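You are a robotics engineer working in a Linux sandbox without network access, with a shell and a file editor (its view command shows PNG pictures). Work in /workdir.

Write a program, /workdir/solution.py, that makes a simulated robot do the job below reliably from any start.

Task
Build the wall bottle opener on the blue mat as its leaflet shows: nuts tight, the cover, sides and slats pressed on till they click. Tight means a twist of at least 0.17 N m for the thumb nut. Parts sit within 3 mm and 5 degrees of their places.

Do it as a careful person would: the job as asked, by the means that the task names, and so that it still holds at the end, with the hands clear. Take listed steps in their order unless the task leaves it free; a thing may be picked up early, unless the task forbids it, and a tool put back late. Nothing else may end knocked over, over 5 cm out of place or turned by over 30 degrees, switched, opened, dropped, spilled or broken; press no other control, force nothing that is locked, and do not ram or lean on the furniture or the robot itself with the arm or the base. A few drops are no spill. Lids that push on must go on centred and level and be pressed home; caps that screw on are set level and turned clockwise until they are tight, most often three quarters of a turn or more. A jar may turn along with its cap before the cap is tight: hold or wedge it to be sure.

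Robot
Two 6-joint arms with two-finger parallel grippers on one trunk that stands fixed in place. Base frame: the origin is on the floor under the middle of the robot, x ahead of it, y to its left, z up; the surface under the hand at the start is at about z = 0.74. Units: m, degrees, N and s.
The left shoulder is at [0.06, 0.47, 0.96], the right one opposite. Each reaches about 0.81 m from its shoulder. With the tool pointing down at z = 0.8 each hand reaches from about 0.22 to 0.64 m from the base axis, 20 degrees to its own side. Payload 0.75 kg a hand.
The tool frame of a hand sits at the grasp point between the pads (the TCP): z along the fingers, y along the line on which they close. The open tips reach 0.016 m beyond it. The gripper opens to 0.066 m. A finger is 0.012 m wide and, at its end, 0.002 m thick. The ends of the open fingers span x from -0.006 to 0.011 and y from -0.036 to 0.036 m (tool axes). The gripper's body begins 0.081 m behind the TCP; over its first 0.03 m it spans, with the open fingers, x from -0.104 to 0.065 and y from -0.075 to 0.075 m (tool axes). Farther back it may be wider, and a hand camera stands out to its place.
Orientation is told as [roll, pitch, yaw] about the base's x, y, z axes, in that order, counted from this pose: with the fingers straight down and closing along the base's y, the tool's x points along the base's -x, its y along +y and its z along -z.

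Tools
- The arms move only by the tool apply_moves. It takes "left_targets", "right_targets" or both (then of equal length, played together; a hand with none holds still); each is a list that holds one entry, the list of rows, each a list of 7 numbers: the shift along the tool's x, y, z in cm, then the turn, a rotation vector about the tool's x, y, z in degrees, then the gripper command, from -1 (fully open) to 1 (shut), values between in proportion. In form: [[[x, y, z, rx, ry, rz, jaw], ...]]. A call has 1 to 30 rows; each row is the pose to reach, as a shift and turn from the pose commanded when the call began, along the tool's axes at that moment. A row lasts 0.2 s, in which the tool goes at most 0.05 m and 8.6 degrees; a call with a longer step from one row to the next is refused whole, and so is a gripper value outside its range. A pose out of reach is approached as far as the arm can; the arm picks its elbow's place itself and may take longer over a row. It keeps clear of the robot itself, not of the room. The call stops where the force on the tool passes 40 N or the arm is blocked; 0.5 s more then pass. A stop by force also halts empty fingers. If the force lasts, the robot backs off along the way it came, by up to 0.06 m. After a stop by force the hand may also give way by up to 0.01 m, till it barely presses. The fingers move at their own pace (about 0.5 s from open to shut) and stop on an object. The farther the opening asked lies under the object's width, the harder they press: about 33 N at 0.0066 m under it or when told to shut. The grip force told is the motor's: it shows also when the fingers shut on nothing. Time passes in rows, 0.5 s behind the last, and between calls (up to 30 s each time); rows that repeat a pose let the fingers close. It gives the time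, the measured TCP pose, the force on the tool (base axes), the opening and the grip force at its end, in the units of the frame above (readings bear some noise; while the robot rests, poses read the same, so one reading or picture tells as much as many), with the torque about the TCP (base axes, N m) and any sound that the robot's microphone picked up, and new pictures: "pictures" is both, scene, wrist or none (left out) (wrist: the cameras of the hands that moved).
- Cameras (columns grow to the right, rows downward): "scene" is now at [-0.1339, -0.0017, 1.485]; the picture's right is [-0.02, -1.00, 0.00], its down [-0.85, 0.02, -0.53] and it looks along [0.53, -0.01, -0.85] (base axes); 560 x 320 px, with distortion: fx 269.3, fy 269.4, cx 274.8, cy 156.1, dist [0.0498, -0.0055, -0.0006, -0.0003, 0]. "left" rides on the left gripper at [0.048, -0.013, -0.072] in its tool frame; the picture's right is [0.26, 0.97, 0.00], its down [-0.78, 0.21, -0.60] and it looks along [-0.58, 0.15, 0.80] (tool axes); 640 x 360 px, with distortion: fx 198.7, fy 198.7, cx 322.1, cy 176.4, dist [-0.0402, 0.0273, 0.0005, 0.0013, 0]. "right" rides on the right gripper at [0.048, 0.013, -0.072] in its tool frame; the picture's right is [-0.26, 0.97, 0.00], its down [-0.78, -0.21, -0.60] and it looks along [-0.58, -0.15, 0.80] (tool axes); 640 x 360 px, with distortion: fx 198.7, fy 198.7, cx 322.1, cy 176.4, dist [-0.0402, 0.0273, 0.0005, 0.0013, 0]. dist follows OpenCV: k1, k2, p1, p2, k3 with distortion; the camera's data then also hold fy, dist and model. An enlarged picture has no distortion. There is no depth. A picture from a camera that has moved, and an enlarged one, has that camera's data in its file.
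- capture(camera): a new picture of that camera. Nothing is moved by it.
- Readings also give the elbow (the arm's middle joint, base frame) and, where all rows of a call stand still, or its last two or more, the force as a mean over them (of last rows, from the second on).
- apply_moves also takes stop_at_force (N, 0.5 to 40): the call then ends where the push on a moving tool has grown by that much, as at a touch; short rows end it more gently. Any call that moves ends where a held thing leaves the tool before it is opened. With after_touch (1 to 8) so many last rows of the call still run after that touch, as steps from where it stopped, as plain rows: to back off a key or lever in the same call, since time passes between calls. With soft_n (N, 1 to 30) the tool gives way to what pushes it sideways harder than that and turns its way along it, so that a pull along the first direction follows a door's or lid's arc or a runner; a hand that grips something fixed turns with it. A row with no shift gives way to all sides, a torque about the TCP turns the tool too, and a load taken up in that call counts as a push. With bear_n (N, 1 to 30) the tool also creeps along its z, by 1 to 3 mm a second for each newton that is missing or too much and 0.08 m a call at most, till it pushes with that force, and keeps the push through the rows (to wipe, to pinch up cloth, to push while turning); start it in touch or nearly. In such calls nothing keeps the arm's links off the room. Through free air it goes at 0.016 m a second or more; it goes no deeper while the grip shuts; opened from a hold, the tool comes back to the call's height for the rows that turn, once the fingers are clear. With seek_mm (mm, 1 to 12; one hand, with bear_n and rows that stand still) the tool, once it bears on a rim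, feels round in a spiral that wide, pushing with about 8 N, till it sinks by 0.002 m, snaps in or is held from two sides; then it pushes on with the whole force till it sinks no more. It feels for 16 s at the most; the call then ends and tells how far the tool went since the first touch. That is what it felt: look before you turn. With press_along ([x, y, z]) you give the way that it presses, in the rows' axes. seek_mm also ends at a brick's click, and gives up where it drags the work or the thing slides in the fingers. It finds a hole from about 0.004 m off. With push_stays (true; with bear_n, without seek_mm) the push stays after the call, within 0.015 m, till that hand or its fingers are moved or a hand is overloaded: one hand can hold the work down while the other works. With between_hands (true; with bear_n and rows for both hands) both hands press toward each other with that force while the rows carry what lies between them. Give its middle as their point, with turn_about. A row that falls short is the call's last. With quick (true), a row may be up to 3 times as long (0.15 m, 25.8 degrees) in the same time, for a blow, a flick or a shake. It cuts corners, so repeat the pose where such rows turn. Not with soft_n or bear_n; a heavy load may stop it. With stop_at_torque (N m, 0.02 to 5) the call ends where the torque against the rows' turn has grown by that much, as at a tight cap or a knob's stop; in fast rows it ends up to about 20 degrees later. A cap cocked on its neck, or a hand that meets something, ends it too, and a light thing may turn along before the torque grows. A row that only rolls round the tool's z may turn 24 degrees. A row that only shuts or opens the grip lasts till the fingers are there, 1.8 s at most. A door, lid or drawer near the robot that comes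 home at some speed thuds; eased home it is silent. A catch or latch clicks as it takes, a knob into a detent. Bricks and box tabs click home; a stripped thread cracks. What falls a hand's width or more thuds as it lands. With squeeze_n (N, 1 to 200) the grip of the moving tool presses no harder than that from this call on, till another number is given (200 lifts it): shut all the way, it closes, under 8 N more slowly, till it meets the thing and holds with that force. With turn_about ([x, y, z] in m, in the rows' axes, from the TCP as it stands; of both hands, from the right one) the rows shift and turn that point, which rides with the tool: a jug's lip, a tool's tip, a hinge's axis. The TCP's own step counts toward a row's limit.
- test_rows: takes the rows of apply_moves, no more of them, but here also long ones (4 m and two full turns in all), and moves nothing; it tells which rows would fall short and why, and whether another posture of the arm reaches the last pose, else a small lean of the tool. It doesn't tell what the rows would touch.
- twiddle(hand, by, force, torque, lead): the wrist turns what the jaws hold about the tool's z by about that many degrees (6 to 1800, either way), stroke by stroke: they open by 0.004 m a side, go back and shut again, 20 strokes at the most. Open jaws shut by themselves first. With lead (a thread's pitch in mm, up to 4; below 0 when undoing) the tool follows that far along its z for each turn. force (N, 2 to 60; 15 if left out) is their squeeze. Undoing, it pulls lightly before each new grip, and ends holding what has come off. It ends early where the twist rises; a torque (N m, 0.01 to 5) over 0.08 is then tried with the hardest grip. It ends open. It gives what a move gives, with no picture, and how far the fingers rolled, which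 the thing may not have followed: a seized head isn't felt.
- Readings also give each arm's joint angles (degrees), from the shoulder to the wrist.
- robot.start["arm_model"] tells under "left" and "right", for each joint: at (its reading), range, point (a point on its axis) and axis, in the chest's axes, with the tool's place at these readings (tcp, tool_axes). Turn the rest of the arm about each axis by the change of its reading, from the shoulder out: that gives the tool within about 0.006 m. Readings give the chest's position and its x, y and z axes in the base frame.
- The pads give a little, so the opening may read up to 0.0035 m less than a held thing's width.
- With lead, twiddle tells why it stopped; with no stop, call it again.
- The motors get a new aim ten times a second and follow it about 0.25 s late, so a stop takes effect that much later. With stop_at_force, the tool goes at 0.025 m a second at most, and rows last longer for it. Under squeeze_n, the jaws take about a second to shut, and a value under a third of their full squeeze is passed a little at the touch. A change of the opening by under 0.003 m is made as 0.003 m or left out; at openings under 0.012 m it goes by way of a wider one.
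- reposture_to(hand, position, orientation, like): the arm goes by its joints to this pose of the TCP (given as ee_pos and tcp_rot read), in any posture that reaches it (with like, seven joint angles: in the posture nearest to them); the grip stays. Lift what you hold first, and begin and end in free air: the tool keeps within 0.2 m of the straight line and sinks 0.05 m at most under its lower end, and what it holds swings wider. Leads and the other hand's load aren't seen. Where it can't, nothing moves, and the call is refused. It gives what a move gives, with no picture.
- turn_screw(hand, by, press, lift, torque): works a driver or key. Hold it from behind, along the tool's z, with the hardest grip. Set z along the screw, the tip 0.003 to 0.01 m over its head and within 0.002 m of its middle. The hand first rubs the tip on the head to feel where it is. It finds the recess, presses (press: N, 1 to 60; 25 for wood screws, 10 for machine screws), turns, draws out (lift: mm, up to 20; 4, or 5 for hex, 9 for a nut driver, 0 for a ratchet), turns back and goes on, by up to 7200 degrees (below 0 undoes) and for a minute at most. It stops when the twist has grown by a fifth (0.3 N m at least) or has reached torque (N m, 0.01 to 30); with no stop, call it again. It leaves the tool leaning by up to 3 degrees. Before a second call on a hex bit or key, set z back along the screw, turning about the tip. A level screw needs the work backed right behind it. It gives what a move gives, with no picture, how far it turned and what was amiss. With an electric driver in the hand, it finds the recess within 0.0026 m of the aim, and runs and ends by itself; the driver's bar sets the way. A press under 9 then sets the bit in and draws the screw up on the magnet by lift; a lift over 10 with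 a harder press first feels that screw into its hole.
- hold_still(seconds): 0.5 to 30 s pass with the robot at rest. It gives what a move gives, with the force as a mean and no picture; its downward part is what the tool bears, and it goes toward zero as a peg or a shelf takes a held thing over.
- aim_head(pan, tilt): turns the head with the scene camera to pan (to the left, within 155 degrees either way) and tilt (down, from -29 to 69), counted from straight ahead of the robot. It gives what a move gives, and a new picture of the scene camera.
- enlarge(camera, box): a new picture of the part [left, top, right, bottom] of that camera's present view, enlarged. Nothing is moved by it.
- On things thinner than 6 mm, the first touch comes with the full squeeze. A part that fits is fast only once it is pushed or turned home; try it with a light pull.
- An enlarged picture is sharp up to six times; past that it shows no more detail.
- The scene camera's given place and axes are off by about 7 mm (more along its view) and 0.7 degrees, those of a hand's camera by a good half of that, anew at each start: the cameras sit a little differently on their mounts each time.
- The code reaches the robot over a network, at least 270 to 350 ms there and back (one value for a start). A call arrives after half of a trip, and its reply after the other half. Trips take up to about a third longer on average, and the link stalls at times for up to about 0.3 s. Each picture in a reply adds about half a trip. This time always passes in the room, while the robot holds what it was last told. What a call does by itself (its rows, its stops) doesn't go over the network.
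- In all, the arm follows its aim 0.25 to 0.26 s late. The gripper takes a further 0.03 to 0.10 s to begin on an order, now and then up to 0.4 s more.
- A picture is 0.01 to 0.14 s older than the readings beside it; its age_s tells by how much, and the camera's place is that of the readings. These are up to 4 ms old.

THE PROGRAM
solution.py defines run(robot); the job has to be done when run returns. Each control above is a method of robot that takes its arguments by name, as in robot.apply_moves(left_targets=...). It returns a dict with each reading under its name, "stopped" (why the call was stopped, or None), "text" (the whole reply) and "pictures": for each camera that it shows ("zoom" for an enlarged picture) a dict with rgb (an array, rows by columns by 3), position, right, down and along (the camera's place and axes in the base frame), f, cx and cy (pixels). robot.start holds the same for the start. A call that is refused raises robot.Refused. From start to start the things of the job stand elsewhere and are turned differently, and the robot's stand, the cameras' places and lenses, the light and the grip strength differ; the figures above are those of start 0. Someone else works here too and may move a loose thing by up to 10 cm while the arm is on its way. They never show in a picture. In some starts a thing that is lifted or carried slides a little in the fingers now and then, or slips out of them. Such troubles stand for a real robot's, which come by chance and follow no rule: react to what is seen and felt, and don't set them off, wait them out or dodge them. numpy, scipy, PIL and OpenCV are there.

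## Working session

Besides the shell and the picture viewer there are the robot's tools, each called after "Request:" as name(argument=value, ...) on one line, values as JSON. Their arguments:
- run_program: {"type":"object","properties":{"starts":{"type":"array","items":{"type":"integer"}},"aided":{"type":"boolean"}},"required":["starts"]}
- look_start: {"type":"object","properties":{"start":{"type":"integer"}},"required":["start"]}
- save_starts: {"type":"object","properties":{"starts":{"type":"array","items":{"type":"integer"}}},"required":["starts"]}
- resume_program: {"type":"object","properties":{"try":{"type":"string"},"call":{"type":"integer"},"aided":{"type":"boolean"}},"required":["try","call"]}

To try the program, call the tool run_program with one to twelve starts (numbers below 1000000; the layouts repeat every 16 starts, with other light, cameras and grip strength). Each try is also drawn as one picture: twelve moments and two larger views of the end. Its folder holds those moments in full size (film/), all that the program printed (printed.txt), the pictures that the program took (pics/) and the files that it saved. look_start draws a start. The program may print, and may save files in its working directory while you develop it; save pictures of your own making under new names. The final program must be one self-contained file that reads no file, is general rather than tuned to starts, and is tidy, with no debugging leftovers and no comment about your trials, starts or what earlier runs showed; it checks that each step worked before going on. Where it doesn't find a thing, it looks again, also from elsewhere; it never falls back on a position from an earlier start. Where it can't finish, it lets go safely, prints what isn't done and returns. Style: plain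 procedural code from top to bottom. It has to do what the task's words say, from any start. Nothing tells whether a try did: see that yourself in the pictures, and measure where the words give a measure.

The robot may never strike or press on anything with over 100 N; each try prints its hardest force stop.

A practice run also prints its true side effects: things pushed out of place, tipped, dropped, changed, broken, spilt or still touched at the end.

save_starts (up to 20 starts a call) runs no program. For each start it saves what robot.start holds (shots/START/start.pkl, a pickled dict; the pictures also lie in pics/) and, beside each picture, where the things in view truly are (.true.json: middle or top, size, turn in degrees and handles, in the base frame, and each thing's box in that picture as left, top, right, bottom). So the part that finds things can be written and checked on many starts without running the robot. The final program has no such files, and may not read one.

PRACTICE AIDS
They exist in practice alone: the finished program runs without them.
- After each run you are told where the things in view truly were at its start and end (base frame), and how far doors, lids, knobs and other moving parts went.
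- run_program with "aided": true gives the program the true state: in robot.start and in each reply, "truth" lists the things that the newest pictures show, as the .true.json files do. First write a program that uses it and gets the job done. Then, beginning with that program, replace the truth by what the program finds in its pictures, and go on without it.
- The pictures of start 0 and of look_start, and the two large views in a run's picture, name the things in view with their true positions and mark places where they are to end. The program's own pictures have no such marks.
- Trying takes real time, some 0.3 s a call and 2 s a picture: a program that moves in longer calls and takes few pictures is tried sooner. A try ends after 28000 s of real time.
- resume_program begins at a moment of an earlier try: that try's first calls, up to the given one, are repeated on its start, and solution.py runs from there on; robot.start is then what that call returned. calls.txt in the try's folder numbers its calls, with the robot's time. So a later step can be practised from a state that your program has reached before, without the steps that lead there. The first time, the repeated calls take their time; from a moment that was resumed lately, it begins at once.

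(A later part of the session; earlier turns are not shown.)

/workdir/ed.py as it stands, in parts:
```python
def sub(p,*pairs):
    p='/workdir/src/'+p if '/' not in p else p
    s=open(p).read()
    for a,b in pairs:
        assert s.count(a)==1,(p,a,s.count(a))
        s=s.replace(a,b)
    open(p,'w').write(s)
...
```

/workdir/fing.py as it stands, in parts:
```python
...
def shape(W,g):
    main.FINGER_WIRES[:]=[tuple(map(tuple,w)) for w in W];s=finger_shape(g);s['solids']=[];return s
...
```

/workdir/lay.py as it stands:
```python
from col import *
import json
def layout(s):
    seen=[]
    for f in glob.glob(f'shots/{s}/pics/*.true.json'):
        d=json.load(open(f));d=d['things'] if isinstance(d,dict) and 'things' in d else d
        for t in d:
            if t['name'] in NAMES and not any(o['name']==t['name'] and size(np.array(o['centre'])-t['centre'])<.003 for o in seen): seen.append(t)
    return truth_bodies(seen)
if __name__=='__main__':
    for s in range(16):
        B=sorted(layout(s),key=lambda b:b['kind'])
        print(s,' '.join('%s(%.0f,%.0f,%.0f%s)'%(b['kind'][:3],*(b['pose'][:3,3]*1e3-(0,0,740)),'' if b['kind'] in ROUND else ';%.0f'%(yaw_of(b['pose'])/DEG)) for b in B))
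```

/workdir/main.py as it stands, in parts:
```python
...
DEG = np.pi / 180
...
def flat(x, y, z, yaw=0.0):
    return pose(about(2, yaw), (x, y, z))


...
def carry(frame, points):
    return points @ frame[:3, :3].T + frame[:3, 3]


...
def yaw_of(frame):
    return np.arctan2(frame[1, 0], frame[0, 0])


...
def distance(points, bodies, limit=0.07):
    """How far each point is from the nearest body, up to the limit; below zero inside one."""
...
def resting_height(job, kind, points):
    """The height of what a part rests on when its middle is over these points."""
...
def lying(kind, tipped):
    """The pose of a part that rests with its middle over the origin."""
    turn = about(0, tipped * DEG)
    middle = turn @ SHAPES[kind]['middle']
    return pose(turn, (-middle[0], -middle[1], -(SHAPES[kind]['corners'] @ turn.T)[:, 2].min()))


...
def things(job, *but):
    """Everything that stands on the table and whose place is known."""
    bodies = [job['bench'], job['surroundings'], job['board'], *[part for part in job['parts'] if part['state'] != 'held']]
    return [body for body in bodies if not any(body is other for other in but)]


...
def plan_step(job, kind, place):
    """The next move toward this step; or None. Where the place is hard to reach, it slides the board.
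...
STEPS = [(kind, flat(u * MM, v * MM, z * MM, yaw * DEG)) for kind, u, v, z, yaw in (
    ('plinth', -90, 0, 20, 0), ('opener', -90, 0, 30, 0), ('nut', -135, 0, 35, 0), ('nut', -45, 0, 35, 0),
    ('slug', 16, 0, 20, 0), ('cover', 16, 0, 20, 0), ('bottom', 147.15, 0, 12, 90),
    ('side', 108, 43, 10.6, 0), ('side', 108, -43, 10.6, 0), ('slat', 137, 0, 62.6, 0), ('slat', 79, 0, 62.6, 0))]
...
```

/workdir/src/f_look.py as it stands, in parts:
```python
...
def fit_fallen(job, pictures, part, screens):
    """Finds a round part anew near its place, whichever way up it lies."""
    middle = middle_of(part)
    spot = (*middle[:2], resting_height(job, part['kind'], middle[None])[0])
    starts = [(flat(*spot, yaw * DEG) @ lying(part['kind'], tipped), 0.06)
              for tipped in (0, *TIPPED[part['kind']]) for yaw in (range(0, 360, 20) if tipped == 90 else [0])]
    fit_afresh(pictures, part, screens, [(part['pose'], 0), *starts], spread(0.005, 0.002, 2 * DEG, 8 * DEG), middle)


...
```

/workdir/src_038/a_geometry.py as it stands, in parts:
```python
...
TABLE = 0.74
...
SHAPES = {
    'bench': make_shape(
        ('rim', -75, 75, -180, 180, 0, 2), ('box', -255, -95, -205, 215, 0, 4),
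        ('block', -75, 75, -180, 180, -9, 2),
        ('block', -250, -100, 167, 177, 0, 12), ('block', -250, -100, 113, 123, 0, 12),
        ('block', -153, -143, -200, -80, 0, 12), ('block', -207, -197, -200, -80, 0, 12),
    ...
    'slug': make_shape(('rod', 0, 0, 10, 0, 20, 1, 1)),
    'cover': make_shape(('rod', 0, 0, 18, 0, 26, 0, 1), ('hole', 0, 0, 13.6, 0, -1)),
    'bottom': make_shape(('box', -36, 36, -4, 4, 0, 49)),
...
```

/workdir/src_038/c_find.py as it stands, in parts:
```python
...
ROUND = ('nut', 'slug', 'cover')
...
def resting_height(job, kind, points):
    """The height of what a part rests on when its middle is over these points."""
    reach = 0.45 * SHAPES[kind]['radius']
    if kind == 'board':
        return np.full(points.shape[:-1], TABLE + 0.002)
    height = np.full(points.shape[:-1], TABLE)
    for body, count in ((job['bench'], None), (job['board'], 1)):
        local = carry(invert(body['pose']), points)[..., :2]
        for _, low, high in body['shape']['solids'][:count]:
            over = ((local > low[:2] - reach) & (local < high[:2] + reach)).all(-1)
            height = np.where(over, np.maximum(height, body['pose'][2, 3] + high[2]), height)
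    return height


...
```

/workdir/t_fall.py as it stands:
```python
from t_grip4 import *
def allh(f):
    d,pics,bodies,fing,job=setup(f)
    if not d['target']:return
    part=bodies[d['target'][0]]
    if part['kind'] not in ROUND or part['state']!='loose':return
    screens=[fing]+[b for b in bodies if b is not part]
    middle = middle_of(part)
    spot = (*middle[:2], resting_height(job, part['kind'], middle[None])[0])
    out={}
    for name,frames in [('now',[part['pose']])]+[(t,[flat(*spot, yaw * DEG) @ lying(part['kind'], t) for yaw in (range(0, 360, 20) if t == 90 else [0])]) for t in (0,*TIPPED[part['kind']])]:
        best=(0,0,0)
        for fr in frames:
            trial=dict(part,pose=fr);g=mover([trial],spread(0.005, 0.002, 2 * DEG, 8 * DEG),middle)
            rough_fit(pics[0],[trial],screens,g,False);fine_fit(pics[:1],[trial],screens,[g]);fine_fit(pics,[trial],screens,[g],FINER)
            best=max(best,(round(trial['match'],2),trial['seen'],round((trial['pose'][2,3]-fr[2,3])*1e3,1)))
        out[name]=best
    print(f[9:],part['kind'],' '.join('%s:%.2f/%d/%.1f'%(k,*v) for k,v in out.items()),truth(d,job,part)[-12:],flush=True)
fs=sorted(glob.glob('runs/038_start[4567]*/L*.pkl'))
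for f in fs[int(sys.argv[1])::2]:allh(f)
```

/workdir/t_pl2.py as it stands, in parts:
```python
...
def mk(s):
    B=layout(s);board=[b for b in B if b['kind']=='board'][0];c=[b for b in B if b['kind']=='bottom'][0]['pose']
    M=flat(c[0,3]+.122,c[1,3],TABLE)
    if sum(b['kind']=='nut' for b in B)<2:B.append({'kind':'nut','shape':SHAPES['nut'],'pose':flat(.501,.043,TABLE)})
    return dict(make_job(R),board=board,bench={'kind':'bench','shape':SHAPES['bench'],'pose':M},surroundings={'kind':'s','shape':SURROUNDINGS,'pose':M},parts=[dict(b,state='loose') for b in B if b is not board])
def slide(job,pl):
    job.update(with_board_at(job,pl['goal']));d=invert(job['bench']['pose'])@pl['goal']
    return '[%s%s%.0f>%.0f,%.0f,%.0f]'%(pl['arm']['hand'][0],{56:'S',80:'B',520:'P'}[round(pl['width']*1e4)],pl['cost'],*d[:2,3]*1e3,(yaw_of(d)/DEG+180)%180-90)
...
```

View /workdir/v/x.png

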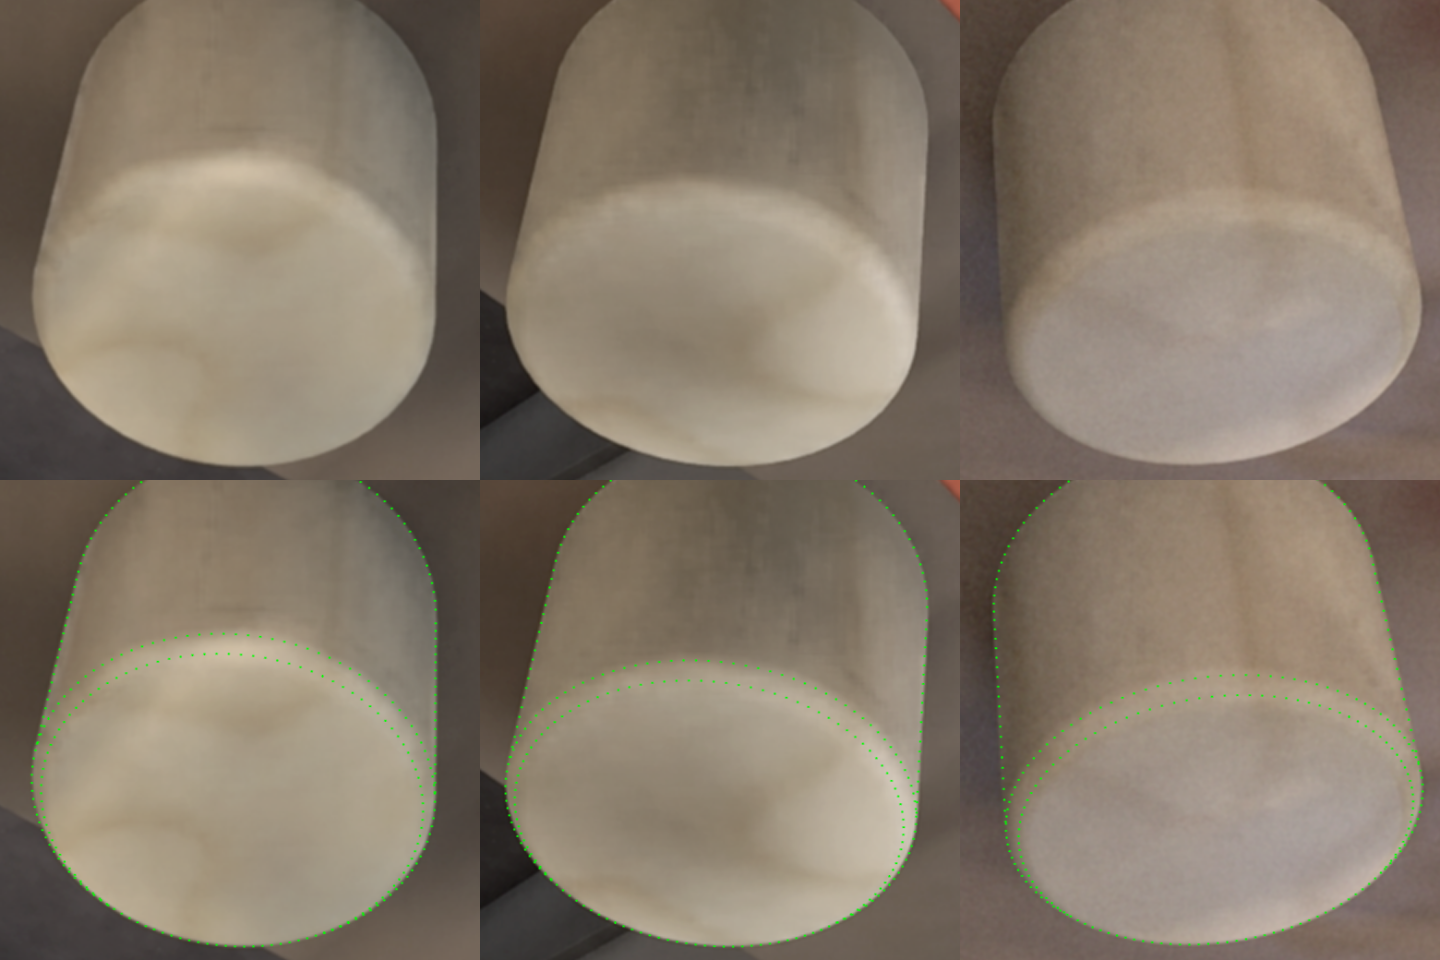

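```bash
cd /workdir && export PYTHONPATH=.:$PYTHONPATH OMP_NUM_THREADS=1 && python3 - <<'E'
from ed import *
sub('src/a_geometry.py',("('rod', 0, 0, 18, 0, 26, 0, 1)","('rod', 0, 0, 18, 0, 25.4, 0, 0)"))
sub('src/c_find.py',("""    reach = 0.45 * SHAPES[kind]['radius']
    if kind == 'board':
        return np.full(points.shape[:-1], TABLE + 0.002)
    height = np.full(points.shape[:-1], TABLE)
    for body, count in ((job['bench'], None), (job['board'], 1)):
""","""    if kind == 'board':
        return np.full(points.shape[:-1], TABLE + 0.002)
    height = np.full(points.shape[:-1], TABLE)
    overhang = 0 if kind in ROUND else 0.45 * SHAPES[kind]['radius']
    for body, count, reach in ((job['bench'], None, overhang), (job['board'], 1, 0)):
"""))
E
python3 build.py; sed -i "s/if part\['kind'\] not in ROUND or/if part['kind'] not in sys.argv[2:] or/" t_fall.py
(python3 t_fall.py 0 cover > o0.txt &  python3 t_fall.py 1 cover > o1.txt; wait); sort -k2,2 o0.txt o1.txt | cut -c1-150
```

```text
start48/L051.pkl cover now:0.77/295/-0.4 0:0.77/297/-0.6 90:0.51/385/1.4 180:0.57/421/-0.7 .7] tilt 0/0
start49/L049.pkl cover now:0.80/293/-0.7 0:0.80/293/-1.1 90:0.54/180/0.7 180:0.60/392/-1.1 .9] tilt 0/0
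start49/L051.pkl cover now:0.75/296/-0.7 0:0.75/291/-0.8 90:0.49/174/1.2 180:0.56/392/-0.8 .5] tilt 0/0
start49/L052.pkl cover now:0.80/292/-0.6 0:0.80/290/-0.9 90:0.62/181/3.6 180:0.58/414/-0.9 .6] tilt 0/0
start51/L049.pkl cover now:0.77/287/-0.5 0:0.77/288/-0.7 90:0.46/361/1.8 180:0.58/387/-0.7 .9] tilt 0/0
start52/L069.pkl cover now:0.74/305/-0.5 0:0.74/304/-0.8 90:0.43/397/2.2 180:0.53/432/-0.8 . ] tilt 0/0
start55/L052.pkl cover now:0.79/292/-0.5 0:0.78/292/-1.1 90:0.50/176/3.0 180:0.58/416/-1.2 .9] tilt 0/0
start55/L054.pkl cover now:0.77/293/-0.4 0:0.77/295/-0.6 90:0.49/367/2.0 180:0.56/418/-0.6 .5] tilt 0/0
start55/L055.pkl cover now:0.80/288/-0.5 0:0.80/289/-0.8 90:0.55/366/4.3 180:0.60/406/-0.8 .7] tilt 0/0
start56/L057.pkl cover now:0.73/298/-0.5 0:0.73/298/-0.6 90:0.56/192/3.1 180:0.54/424/-0.6 . ] tilt 0/0
start56/L059.pkl cover now:0.73/300/-0.4 0:0.73/302/-0.3 90:0.57/185/3.6 180:0.53/425/-0.3 .5] tilt 0/0
start56/L060.pkl cover now:0.80/298/-0.5 0:0.80/295/-0.5 90:0.49/358/0.2 180:0.59/421/-0.5 .5] tilt 0/0
start59/L051.pkl cover now:0.81/286/-0.7 0:0.81/284/-0.9 90:0.46/352/1.5 180:0.65/371/-1.0 .4] tilt 0/0
start59/L053.pkl cover now:0.77/289/-0.6 0:0.77/291/-0.7 90:0.56/167/1.4 180:0.62/363/-0.7 .8] tilt 0/0
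start59/L054.pkl cover now:0.83/296/-0.6 0:0.82/297/-0.9 90:0.40/279/-4.5 180:0.58/416/-0.9 . ] tilt 0/0
start60/L069.pkl cover now:0.82/282/-0.9 0:0.81/282/-1.0 90:0.49/163/1.2 180:0.71/325/-1.1 .5] tilt 1/0
start61/L049.pkl cover now:0.79/287/-0.4 0:0.79/287/-0.8 90:0.49/370/2.2 180:0.57/409/-0.9 .8] tilt 0/0
start63/L053.pkl cover now:0.82/292/-0.7 0:0.82/294/-0.9 90:0.60/174/4.1 180:0.67/356/-0.9 .6] tilt 4/0
start76/L071.pkl cover now:0.75/290/-0.8 0:0.75/288/-0.7 90:0.36/278/-3.1 180:0.62/359/-0.7 .8] tilt 0/0
```

```bash
cd /workdir && export PYTHONPATH=.:$PYTHONPATH OMP_NUM_THREADS=1 && python3 - <<'E'
from ed import *
sub('src/a_geometry.py',("('rod', 0, 0, 18, 0, 25.4, 0, 0)","('rod', 0, 0, 18, 0, 24.8, 0, 0)"))
sub('src/f_look.py',("@ lying(part['kind'], tipped), 0.06)","@ lying(part['kind'], tipped), 0.06 + 0.16 * (tipped > 0))"))
E
python3 build.py
(python3 t_fall.py 0 cover > o0.txt &  python3 t_fall.py 1 cover > o1.txt; wait); sort -k2,2 o0.txt o1.txt | cut -c1-150; cat t_pl2.py
```

```text
start48/L051.pkl cover now:0.81/295/0.5 0:0.81/297/0.2 90:0.50/370/-1.8 180:0.60/422/0.1 . ] tilt 0/0
start49/L049.pkl cover now:0.81/293/0.1 0:0.81/293/-0.2 90:0.53/182/0.9 180:0.57/422/-0.2 .2] tilt 0/0
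start49/L051.pkl cover now:0.77/297/0.1 0:0.77/292/0.0 90:0.49/173/1.4 180:0.54/419/0.0 .8] tilt 0/0
start49/L052.pkl cover now:0.82/292/0.3 0:0.82/291/-0.0 90:0.62/182/3.8 180:0.60/415/-0.0 .9] tilt 0/0
start51/L049.pkl cover now:0.81/288/0.4 0:0.81/289/0.2 90:0.45/364/1.9 180:0.58/410/0.2 .2] tilt 0/0
start52/L069.pkl cover now:0.77/306/0.4 0:0.78/304/0.0 90:0.43/400/3.2 180:0.55/433/0.0 .3] tilt 0/0
start55/L052.pkl cover now:0.80/292/0.4 0:0.79/292/-0.2 90:0.51/177/3.2 180:0.58/419/-0.3 .2] tilt 0/0
start55/L054.pkl cover now:0.78/293/0.4 0:0.78/295/0.3 90:0.49/367/2.4 180:0.56/419/0.3 .8] tilt 0/0
start55/L055.pkl cover now:0.83/289/0.4 0:0.83/287/0.1 90:0.58/342/-1.6 180:0.62/406/0.1 . ] tilt 0/0
start56/L057.pkl cover now:0.75/298/0.4 0:0.75/298/0.3 90:0.56/192/3.2 180:0.55/426/0.3 .3] tilt 0/0
start56/L059.pkl cover now:0.74/301/0.5 0:0.74/301/0.5 90:0.56/185/3.4 180:0.53/425/0.5 .8] tilt 0/0
start56/L060.pkl cover now:0.83/298/0.4 0:0.83/295/0.3 90:0.49/358/0.8 180:0.61/422/0.3 .8] tilt 0/0
start59/L051.pkl cover now:0.83/288/0.2 0:0.83/286/-0.1 90:0.44/353/2.2 180:0.60/411/-0.1 .7] tilt 0/0
start59/L053.pkl cover now:0.78/290/0.3 0:0.79/291/0.2 90:0.56/176/1.9 180:0.56/410/0.2 .1] tilt 0/0
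start59/L054.pkl cover now:0.85/296/0.2 0:0.84/297/-0.1 90:0.44/368/3.3 180:0.60/417/-0.1 .3] tilt 0/0
start60/L069.pkl cover now:0.83/283/-0.0 0:0.83/283/-0.1 90:0.44/353/1.4 180:0.59/407/-0.2 .8] tilt 1/0
start61/L049.pkl cover now:0.83/287/0.5 0:0.83/287/0.1 90:0.49/367/0.7 180:0.60/410/0.0 .1] tilt 0/0
start63/L053.pkl cover now:0.84/294/0.2 0:0.84/294/-0.1 90:0.60/176/4.3 180:0.59/416/-0.1 .9] tilt 4/0
start76/L071.pkl cover now:0.78/290/0.1 0:0.78/288/0.1 90:0.41/217/2.6 180:0.55/418/0.1 .1] tilt 0/0
from lay import *
import main,sys,time
class R: start=pickle.load(open('shots/0/start.pkl','rb'))
def mk(s):
    B=layout(s);board=[b for b in B if b['kind']=='board'][0];c=[b for b in B if b['kind']=='bottom'][0]['pose']
    M=flat(c[0,3]+.122,c[1,3],TABLE)
    if sum(b['kind']=='nut' for b in B)<2:B.append({'kind':'nut','shape':SHAPES['nut'],'pose':flat(.501,.043,TABLE)})
    return dict(make_job(R),board=board,bench={'kind':'bench','shape':SHAPES['bench'],'pose':M},surroundings={'kind':'s','shape':SURROUNDINGS,'pose':M},parts=[dict(b,state='loose') for b in B if b is not board])
def slide(job,pl):
    job.update(with_board_at(job,pl['goal']));d=invert(job['bench']['pose'])@pl['goal']
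    return '[%s%s%.0f>%.0f,%.0f,%.0f]'%(pl['arm']['hand'][0],{56:'S',80:'B',520:'P'}[round(pl['width']*1e4)],pl['cost'],*d[:2,3]*1e3,(yaw_of(d)/DEG+180)%180-90)
def centre(job):
    o=''
    for i in range(4):
        pl=plan_centring(job)
        if pl is None:break
        o+=slide(job,pl)
    return o
def through(job):
    out=[];S=list(STEPS)
    if job['board']['pose'][0,1]<0:S[7],S[8]=S[8],S[7]
    for n,(k,place) in enumerate(S):
        o=centre(job) if n==8 else ''
        for i in range(5):
            pl=plan_step(job,k,place)
            if pl is None:o+='---';p=[p for p in job['parts'] if p['kind']==k and p['state']=='loose'][0];p.update(pose=job['board']['pose']@place,state='set',place=place);break
            if pl['move']=='slide':o+=slide(job,pl);continue
            p=pl['part'];p['pose']=pl['goal']
            if pl['move']=='rest':o+='R';continue
            p.update(state='set',place=place);o+='%s%.0f'%(pl['arm']['hand'][0],pl['cost'])
            if k=='nut':a=plan_stroke(job,p);o+='~-' if a is None else '~%d'%((len(a[1])-1)//4)
            break
        out.append(o)
    return ' '.join(out)+centre(job)
if __name__=='__main__':
  for s in map(int,sys.argv[1:]):
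    t=time.time();print(s,through(mk(s)),'%.0fs'%(time.time()-t),flush=True)
```

```bash
cd /workdir && ls runs | sed 's/_start.*//' | uniq -c | tail -22 | tr '\n' ' '; echo; grep -l 'free_hand' runs/0[23]*/log.txt | tr '\n' ' '; echo; grep -h '!!' runs/03*/log.txt | sed 's/.*!! //' | cut -c1-90 | sed 's/[0-9.]\+/N/g' | sort | uniq -c | sort -rn | head -20
```

```text
      1 017       1 018       1 019       1 020       1 021       1 022       1 023       2 024       2 025       2 026       6 027       1 028       9 029       1 030       1 031      12 032       1 033       1 034       1 035       1 036       1 037      12 038 
runs/027_start0/log.txt runs/027_start5/log.txt runs/029_start19/log.txt runs/029_start20/log.txt runs/029_start21/log.txt runs/029_start23/log.txt runs/029_start25/log.txt runs/032_start39/log.txt runs/032_start42/log.txt runs/038_start52/log.txt runs/038_start55/log.txt runs/038_start60/log.txt runs/038_start62/log.txt runs/038_start63/log.txt 
    100 snap None []
     66 None stopped in row N (left hand): the torque grew by the amount asked; the commanded pose
     10 None stopped in row N (left hand): the torque grew by the amount asked; the commanded pos
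      7 None stopped in row N (right hand): the torque grew by the amount asked; the commanded pos
      5 None stopped in row N (left hand): the held thing left the tool; the commanded pose is now
      3 None stopped in row N (right hand): the torque grew by the amount asked; the commanded po
      3 None stopped in row N (left hand): the force on the tool passed its limit at N N (the rea
      2 None stopped in row N (left hand): the held thing left the tool; the commanded pose is no
      1 None stopped in row N (right hand): the force on the tool passed its limit at N N (the re
```

```bash
cd /workdir && for f in runs/03[2-8]*/log.txt; do n=$(grep -c 'FAILED' $f); [ $n -gt 0 ] && echo "$f $(grep 'FAILED' $f | tr -s ' ' | tr '\n' ';' | cut -c1-200)"; done; ls runs/038_start62 | grep -v '^L' | tr '\n' ' '; cat runs/038_start62/printed.txt | cut -c1-1500
```

```text
runs/032_start28/log.txt #166 FAILED nut;#185 FAILED nut;#448 FAILED nut;#459 FAILED nut;#466 FAILED nut;
runs/032_start33/log.txt #511 FAILED cover;#520 FAILED cover;#531 FAILED cover;#550 FAILED cover;#562 FAILED cover;#583 FAILED cover;
runs/032_start34/log.txt #629 FAILED side;
runs/032_start37/log.txt #430 FAILED cover;
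runs/032_start39/log.txt #75 FAILED opener;#83 FAILED opener;#86 FAILED opener;#89 FAILED opener;
runs/032_start40/log.txt #488 FAILED cover;
runs/032_start42/log.txt #134 FAILED nut;
runs/037_start28/log.txt #24 FAILED nut;
runs/038_start52/log.txt #121 FAILED nut;#155 FAILED nut;#673 FAILED side;
runs/038_start55/log.txt #105 FAILED nut;
runs/038_start60/log.txt #647 FAILED slug;#1060 FAILED slat;
runs/038_start62/log.txt #108 FAILED nut;#128 FAILED nut;#139 FAILED nut;#300 FAILED nut;#311 FAILED nut;#322 FAILED nut;#333 FAILED nut;#342 FAILED nut;
runs/038_start63/log.txt #103 FAILED nut;#479 FAILED cover;
runs/038_start76/log.txt #429 FAILED nut;#623 FAILED slug;#632 FAILED slug;#642 FAILED slug;
calls.txt film film.png log.txt moves.pkl pics printed.txt replies.txt s0_36.pkl s1_67.pkl s2_92.pkl s3_287.pkl solution.py 0 plinth True 134s; 1 opener True 103s; 2 nut True 912s; 3 nut False 430s; cpu 284 rss 1448
```

```bash
cd /workdir && for f in $(grep -l 'held thing left' runs/0[23]*/log.txt); do echo "== $f"; grep -v '  bear\|stroke\|pull' $f | grep -B3 -A9 'held thing left' | cut -c1-170; done
```

```text
== runs/026_start0/log.txt
 #580 [0.23 0.25 0.19 0.16 0.22] [0.09 0.12 0.09 0.05 0.09] 0.0227
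 #589 [0.24 0.22 0.19 0.21 0.25] [0.09 0.09 0.09 0.1  0.12] 0.022
 #598 [0.24 0.22 0.21 0.21 0.19] [0.09 0.09 0.11 0.1  0.06] 0.022
 #607 !! None stopped in row 6 (left hand): the held thing left the tool; the commanded pose is now the measured one []
 #607 [ 0.23  0.2   0.26  0.18 -0.01] [ 0.08  0.06  0.16  0.06 -0.15] 0.0
 #613 !! None stopped in row 5 (left hand): the held thing left the tool; the commanded pose is now the measured one []
 #616 [ 0.26 -0.02  0.07  0.07  0.11] [ 0.11 -0.16 -0.04 -0.05 -0.02] 0.0
== runs/029_start18/log.txt
 #299 L36 ok x5 m0.61 brd 0.59/551 cam 0.3/0.0 nut 0.83/238 true [-45.  -0.  66.] err [ 1.  -0.4 -0.7] tilt 0/0 at [ 0.9 -0.9 19.8  0.1  0.2 -0.4]
 #305 L37 ok x5 m0.63 brd 0.57/402 cam 0.6/0.0 nut 0.81/239 true [-45.   1.  51.] err [ 1.1 -0.6  0.1] tilt 0/0 at [ 1.1  0.   5.6  0.4  0.  -0.2]
#305 catch_thread
 #306 !! None stopped in row 8 (left hand): the held thing left the tool; the commanded pose is now the measured one []
#312 push_down
#318 L38 ok x5 m0.62 brd 0.58/471 cam 0.8/0.1 nut 0.69/243 true [-45.   1.  51.] err [ 0.7 -0.8 -0. ] tilt 0/0
#318 over place [-0.19 -0.69  5.56] [-0.27 -0.77  5.44]
#318 screw_tight
 #322 L39 ok x1 m0.73 brd 0.62/308 cam 1.7/0.7 nut 0.79/250 true [-45.   1.  51.] err [-0.8 -1.   0.7] tilt 1/0
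 #322 over place [-0.38  0.88  6.37] [-0.45  0.63  6.08]
 #339 L40 ok x5 m0.67 brd 0.59/357 cam 0.6/0.3 nut 0.78/260 true [-45.   1.  51.] err [-0.5 -0.8 -0.4] tilt 0/0
 #339 over place [-0.18  0.5   5.1 ] [-0.22  0.43  5.02]
 #356 L41 ok x5 m0.67 brd 0.59/361 cam 0.2/0.0 nut 0.80/260 true [-45.   1.  50.] err [-0.4 -0.5 -0.1] tilt 0/0
== runs/029_start19/log.txt
 #386 over place [0. 0. 3.] [0. 0. 3.]
 #392 L35 ok x5 m0.68 brd 0.60/114 cam 0.5/0.2 nut 0.79/250 true [-135.    2.   49.] err [-0.  -1.2 -0.8] tilt 0/0
 #392 over place [0.54 0.09 2.8 ] [ 0.44 -0.01  2.65]
 #395 !! None stopped in row 20 (left hand): the held thing left the tool; the commanded pose is now the measured one []
 #405 L36 ok x5 m0.65 brd 0.56/114 cam 0.3/0.0 nut 0.79/250 true [-135.    0.   48.] err [-0.2 -0.7 -0.3] tilt 0/0
 #405 over place [-0.36  0.19  2.2 ] [-0.42  0.14  2.11]
#406 screw_tight
 #409 L37 ok x5 m0.69 brd 0.44/160 cam 0.9/0.2 nut 0.73/210 true [-135.    0.   48.] err [ 0.2 -0.7 -0.8] tilt 1/0
 #409 over place [-0.29 -0.13  1.8 ] [-0.38 -0.25  1.63]
 #421 L38 ok x5 m0.67 brd 0.56/125 cam 0.6/0.2 nut 0.77/246 true [-135.   -1.   48.] err [-0.2  1.5 -0.6] tilt 0/0
 #421 over place [0.57 0.25 1.95] [0.46 0.19 1.82]
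 #427 L39 ok x5 m0.67 brd 0.55/128 cam 0.4/0.1 nut 0.79/244 true [-135.    0.   48.] err [-0.3 -0.2 -0.8] tilt 0/0
 #427 over place [-0.18  0.31  1.76] [-0.24  0.3   1.68]
 #435 !! None stopped in row 2 (left hand): the held thing left the tool; the commanded pose is now the measured one []
 #440 L40 ok x5 m0.68 brd 0.54/126 cam 0.3/0.1 nut 0.77/244 true [-135.   -1.   47.] err [-0.3  1.5  0.1] tilt 0/0
 #440 over place [0.54 0.28 1.69] [0.4  0.25 1.54]
 #448 L41 ok x5 m0.68 brd 0.64/129 cam 0.7/0.1 nut 0.76/241 true [-135.   -1.   47.] err [0.  1.1 0.1] tilt 0/0
 #448 over place [ 0.21 -0.    1.72] [ 0.03 -0.01  1.52]
 #468 L42 ok x5 m0.64 brd 0.48/129 cam 0.3/0.2 nut 0.74/244 true [-135.    1.   46.] err [-0.  -0.6 -0.2] tilt 0/0
 #468 over place [0.88 0.08 0.38] [0.67 0.02 0.14]
 #477 !! None stopped in row 5 (left hand): the torque grew by the amount asked; the commanded pose is now the measured one []
 #482 L43 BAD x5 m0.60 brd 0.41/128 cam 0.3/0.2 nut 0.68/244 true [-135.   -1.   45.] err [0.  0.7 3.5] tilt 0/0
 #482 over place [0. 0. 3.] [0. 0. 3.]
== runs/029_start21/log.txt
#618 L70 ok x1 m0.74 brd 0.77/279 cam 0.2/0.1 side 0.73/418 true [108.  44.  42.] err [-0.1 -1.4  0.2] tilt 0/0
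#618 over place [-0.21  0.2   1.27] [-0.65 -0.03  0.88]
#618 press_on
 #619 !! None stopped in row 5 (left hand): the held thing left the tool; the commanded pose is now the measured one []
#621 L71 BAD x5 m0.52 brd 0.51/251 cam 2.4/0.2 side 0.24/400 true [112.  40.  49.] err [-4.1  3.6 -8.7] tilt 1/21
#621 over place [ 1.43  0.32 -0.36] [-0.19 -0.05 -1.25]
#625 L72 BAD x5 m0.55 brd 0.51/207 cam 0.2/0.1 side 0.29/388 true [112.  40.  49.] err [-4.1  3.  -8.3] tilt 2/21
#625 over place [0.74 0.51 0.4 ] [-0.8  -0.31 -1.23]
#625 press_on
 #627 L73 ok x5 m0.60 brd 0.62/88 cam 1.1/0.2 
 #629 push_down
  #635 !! None stopped in row 5 (left hand): the force on the tool passed its limit at 41 N (the readings are from after the stop); the commanded pose is now the measured
#641 L74 BAD x5 m0.38 brd 0.46/270 cam 0.3/0.2 side 0.10/365 true [112.  38.  48.] err [-4.   5.  -5.9] tilt 0/28
== runs/032_start39/log.txt
#68 PLAN opener ('fit', 'left', 1.2, 15, array([-0., -0.,  2.]))
#68 take_hold
 #71 L12 ok x1 m0.74 brd 0.78/383 cam 0.5/0.1 opener 0.79/324 true [-145. -127.   20.] err [ 0.3 -0.6  0.2] tilt 0/0
#75 !! None stopped in row 6 (left hand): the held thing left the tool; the commanded pose is now the measured one []
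#75 FAILED opener
#75 free_hand
#78 free_hand FALSE
#78 survey
#83 PLAN opener None
#83 FAILED opener
#83 survey
#86 PLAN opener None
#86 FAILED opener
== runs/038_start55/log.txt
#96 PLAN nut ('fit', 'left', 1.1, 35, array([-0., -0., 12.]))
#96 take_hold
 #101 L17 ok x1 m0.79 brd 0.79/108 cam 2.8/0.6 nut 0.77/248 true [-201.  -64.    8.] err [ 0.2 -0.2 -0.3] tilt 0/0
#105 !! None stopped in row 6 (left hand): the held thing left the tool; the commanded pose is now the measured one []
#105 FAILED nut
#105 free_hand
#108 free_hand FALSE
#108 survey
#113 PLAN nut ('fit', 'left', 0.6, 30, array([ 0., -0., 12.]))
#113 take_hold
 #117 L18 ok x1 m0.72 brd 0.00/0 cam 2.4/0.3 nut 0.70/244 true [-236. -155.    8.] err [ 1.  -3.4 -0.1] tilt 0/0
#125 L19 ok x5 m0.69 brd 0.52/236 cam 2.2/0.4 nut 0.84/253 true [-134.   -1.   74.] err [ 1.4 -1.   0.4] tilt 1/0 at [ 1.9 -2.  28.9  0.3  0.6  1. ]
#126 lower_onto
== runs/038_start56/log.txt
 #355 over place [-0.14 -0.15  1.72] [-0.2  -0.21  1.63]
 #375 L39 ok x5 m0.69 brd 0.78/182 cam 0.4/0.1 nut 0.75/255 true [-45.  -1.  46.] err [ 0.2  0.4 -0.2] tilt 0/0
 #375 over place [-0.15 -0.08  0.38] [-0.22 -0.18  0.24]
 #390 !! None stopped in row 15 (left hand): the held thing left the tool; the commanded pose is now the measured one []
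 #395 L40 ok x3 m0.72 brd 0.68/260 cam 0.9/0.2 nut 0.64/129 true [-45.   1.  45.] err [ 0.  -0.4 -0. ] tilt 0/0
 #395 over place [ 0.4   0.05 -0.45] [ 0.28 -0.06 -0.63]
 #401 L41 ok x5 m0.72 brd 0.77/227 cam 0.5/0.2 nut 0.54/134 true [-45.  -0.  45.] err [0.1 0.8 0.1] tilt 1/0
 #401 over place [ 0.6   0.04 -0.27] [ 0.49 -0.24 -0.61]
 #407 L42 ok x5 m0.65 brd 0.64/182 cam 2.9/1.1 nut 0.71/126 true [-45.   1.  45.] err [-0.2  0.4  4.1] tilt 0/0
 #407 over place [1.24 0.29 3.73] [1.1  0.21 3.56]
 #413 L43 ok x5 m0.76 brd 0.86/139 cam 10.3/0.7 nut 0.75/130 true [-45.   1.  46.] err [ 0.1  0.4 -0.8] tilt 1/2
 #413 over place [ 1.13 -0.05 -0.1 ] [ 0.73 -0.07 -0.53]
 #414 !! None stopped in row 6 (left hand): the force on the tool passed its limit at 40 N (the readings are from after the stop); the commanded pose is now the measured 
--
#422 screw_tight
 #426 L45 ok x1 m0.76 brd 0.80/114 cam 9.3/1.1 nut 0.71/245 true [-44.   1.  45.] err [-0.4  0.1  0.3] tilt 1/0
 #426 over place [ 0.94 -0.22  0.05] [ 0.57 -0.46 -0.44]
 #429 !! None stopped in row 5 (left hand): the held thing left the tool; the commanded pose is now the measured one []
 #438 L46 ok x3 m0.76 brd 0.84/147 cam 1.1/0.3 nut 0.75/257 true [-44.   0.  45.] err [-0.3  0.7  0.4] tilt 0/0
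 #438 over place [ 0.98 -0.14  0.03] [ 0.81 -0.21 -0.17]
 #441 !! None stopped in row 12 (left hand): the held thing left the tool; the commanded pose is now the measured one []
 #446 L47 ok x5 m0.76 brd 0.73/134 cam 0.3/0.1 nut 0.74/226 true [-45.   0.  45.] err [0.2 0.6 0.2] tilt 0/0
 #446 over place [ 0.89 -0.16 -0.18] [ 0.69 -0.18 -0.4 ]
 #449 !! None stopped in row 4 (left hand): the torque grew by the amount asked; the commanded pose is now the measured one []
 #454 L48 ok x1 m0.72 brd 0.65/192 cam 0.8/0.2 nut 0.77/255 true [-45.   0.  45.] err [0.3 0.5 0.5] tilt 1/0
 #454 over place [ 0.82 -0.25  0.17] [ 0.58 -0.26 -0.1 ]
 #463 !! None stopped in row 6 (left hand): the held thing left the tool; the commanded pose is now the measured one []
 #468 L49 ok x5 m0.68 brd 0.73/185 cam 1.1/0.5 nut 0.82/254 true [-45.   0.  45.] err [-0.2  0.   0.4] tilt 0/0
 #468 over place [ 0.05 -0.24 -0.06] [ 0.02 -0.28 -0.12]
 #471 !! None stopped in row 3 (left hand): the torque grew by the amount asked; the commanded pose is now the measured one []
 #476 L50 ok x1 m0.76 brd 0.59/153 cam 0.5/0.2 nut 0.79/258 true [-44.  -0.  45.] err [-0.5  1.1  0. ] tilt 0/0
 #476 over place [ 0.95 -0.17 -0.41] [ 0.86 -0.2  -0.51]
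 #479 L51 ok x1 m0.79 brd 0.66/117 cam 0.8/0.1 nut 0.75/240 true [-44.  -0.  45.] err [-0.3  1.   0.2] tilt 1/0
 #479 over place [ 0.88 -0.3  -0.17] [ 0.69 -0.43 -0.43]
#479 PLAN slug ('fit', 'left', 3.6, 40, array([-0., -0., 12.]))
#479 take_hold
== runs/038_start63/log.txt
#95 PLAN nut ('fit', 'left', 2.5, 30, array([ 0.,  0., 12.]))
#95 take_hold
 #99 L17 ok x1 m0.78 brd 0.90/31 cam 0.5/0.1 nut 0.76/244 true [-210.   39.    8.] err [ 0.6  2.6 -0.1] tilt 0/0
#103 !! None stopped in row 7 (left hand): the held thing left the tool; the commanded pose is now the measured one []
#103 FAILED nut
#103 free_hand
#106 free_hand FALSE
#106 survey
#113 PLAN nut ('fit', 'left', 2.8, 35, array([-0., -0., 12.]))
#113 take_hold
 #117 L18 ok x1 m0.75 brd 0.76/82 cam 0.5/0.2 nut 0.76/250 true [-210.  -20.    8.] err [-0.5  2.8 -0.1] tilt 0/0
#126 L19 ok x1 m0.75 brd 0.75/240 cam 0.8/0.3 nut 0.80/252 true [-135.   -2.   79.] err [-0.8  2.2 -0.4] tilt 0/0 at [-0.3  0.8 33.1  0.3 -0.3 -0.1]
#127 lower_onto
```

```bash
cd /workdir && export PYTHONPATH=.:$PYTHONPATH OMP_NUM_THREADS=1 && cat > t_ly.py <<'E'
from t_pl2 import *
def scene(s,kind):
    job=mk(s);done={'nut':2,'slug':4,'cover':5}[kind]
    for k,place in STEPS[:done]:
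        p=[p for p in job['parts'] if p['kind']==k and p['state']=='loose'][0];p.update(pose=job['board']['pose']@place,state='set',place=place)
    return job,[p for p in job['parts'] if p['kind']==kind and p['state']=='loose'],STEPS[done][1]
def case(s,kind,tipped,rng):
    job,ps,place=scene(s,kind);part=ps[rng.integers(len(ps))]
    job['parts']=[p for p in job['parts'] if p is part or not any(p is q for q in ps)]+[dict(q,kind='slat') for q in ps if q is not part]
    p0=part['pose'][:3,3]
    for i in range(50):
        c=p0+np.r_[rng.normal(0,.015,2),0];c[2]=resting_height(job,kind,c[None])[0]
        part['pose']=flat(*c,rng.uniform(0,6.28))@lying(kind,tipped)
        if distance(carry(part['pose'],part['shape']['corners']),things(job,part)).min()>-.0005 and c[2]<TABLE+.005:break
    t=time.time();o='';y=yaw_of(part['pose'])/DEG
    for i in range(5):
        pl=plan_step(job,kind,place)
        if pl is None:o+=' NONE';break
        if pl['move']=='slide':o+=slide(job,pl);part=[p for p in job['parts'] if p['kind']==kind and p['state']=='loose'][0];continue
        lean=lambda f:-np.arcsin((f@pl['grasp'])[2,0])/DEG
        o+=' %s-%s%.0f(%.0f>%.0f|%.0f)'%(pl['move'],pl['arm']['hand'][0],pl['cost'],lean(part['pose']),lean(pl['goal']),np.degrees(np.arccos(np.clip(pl['goal'][2,2],-1,1))));pl['part']['pose']=pl['goal']
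        if pl['move']=='fit':break
    print(s,kind,tipped,np.round(c[:2],2),'%4.0f'%y,o,'%.0fs'%(time.time()-t),flush=True)
if __name__=='__main__':
    rng=np.random.default_rng(int(sys.argv[1]))
    for s in range(int(sys.argv[1]),16,2):
        for a in sys.argv[2:]:
            k,t=a.split(':');case(s,k,int(t),rng)
E
(timeout 500 python3 t_ly.py 0 nut:90 > o0.txt 2>&1 &  timeout 500 python3 t_ly.py 1 nut:90 > o1.txt 2>&1; wait); cat o0.txt o1.txt
```

```text
0 nut 90 [0.52 0.26]    6  fit-l7(-25>65|0) 4s
2 nut 90 [0.52 0.03]  -24  NONE 1s
4 nut 90 [0.52 0.15]   12  NONE 0s
6 nut 90 [0.43 0.09]  -49  fit-l8(-25>65|0) 14s
8 nut 90 [0.27 0.14]   10  NONE 1s
10 nut 90 [0.6  0.24] -127 [rP6>-5,-0,3] NONE 5s
12 nut 90 [0.66 0.16]   -7  NONE 0s
14 nut 90 [0.67 0.32] -112  NONE 2s
1 nut 90 [0.5  0.35]  -19  fit-l3(-30>60|0) 4s
3 nut 90 [0.6  0.27]  -62  NONE 2s
5 nut 90 [0.55 0.36]  -89  NONE 3s
7 nut 90 [0.43 0.31]  -76  fit-l5(-30>60|0) 8s
9 nut 90 [0.55 0.29]  145  NONE 0s
11 nut 90 [0.64 0.33]  -90  fit-l4(-29>60|0) 9s
13 nut 90 [0.53 0.27]  -14  fit-l6(-29>60|0) 5s
15 nut 90 [0.49 0.2 ]  100  NONE 0s
```

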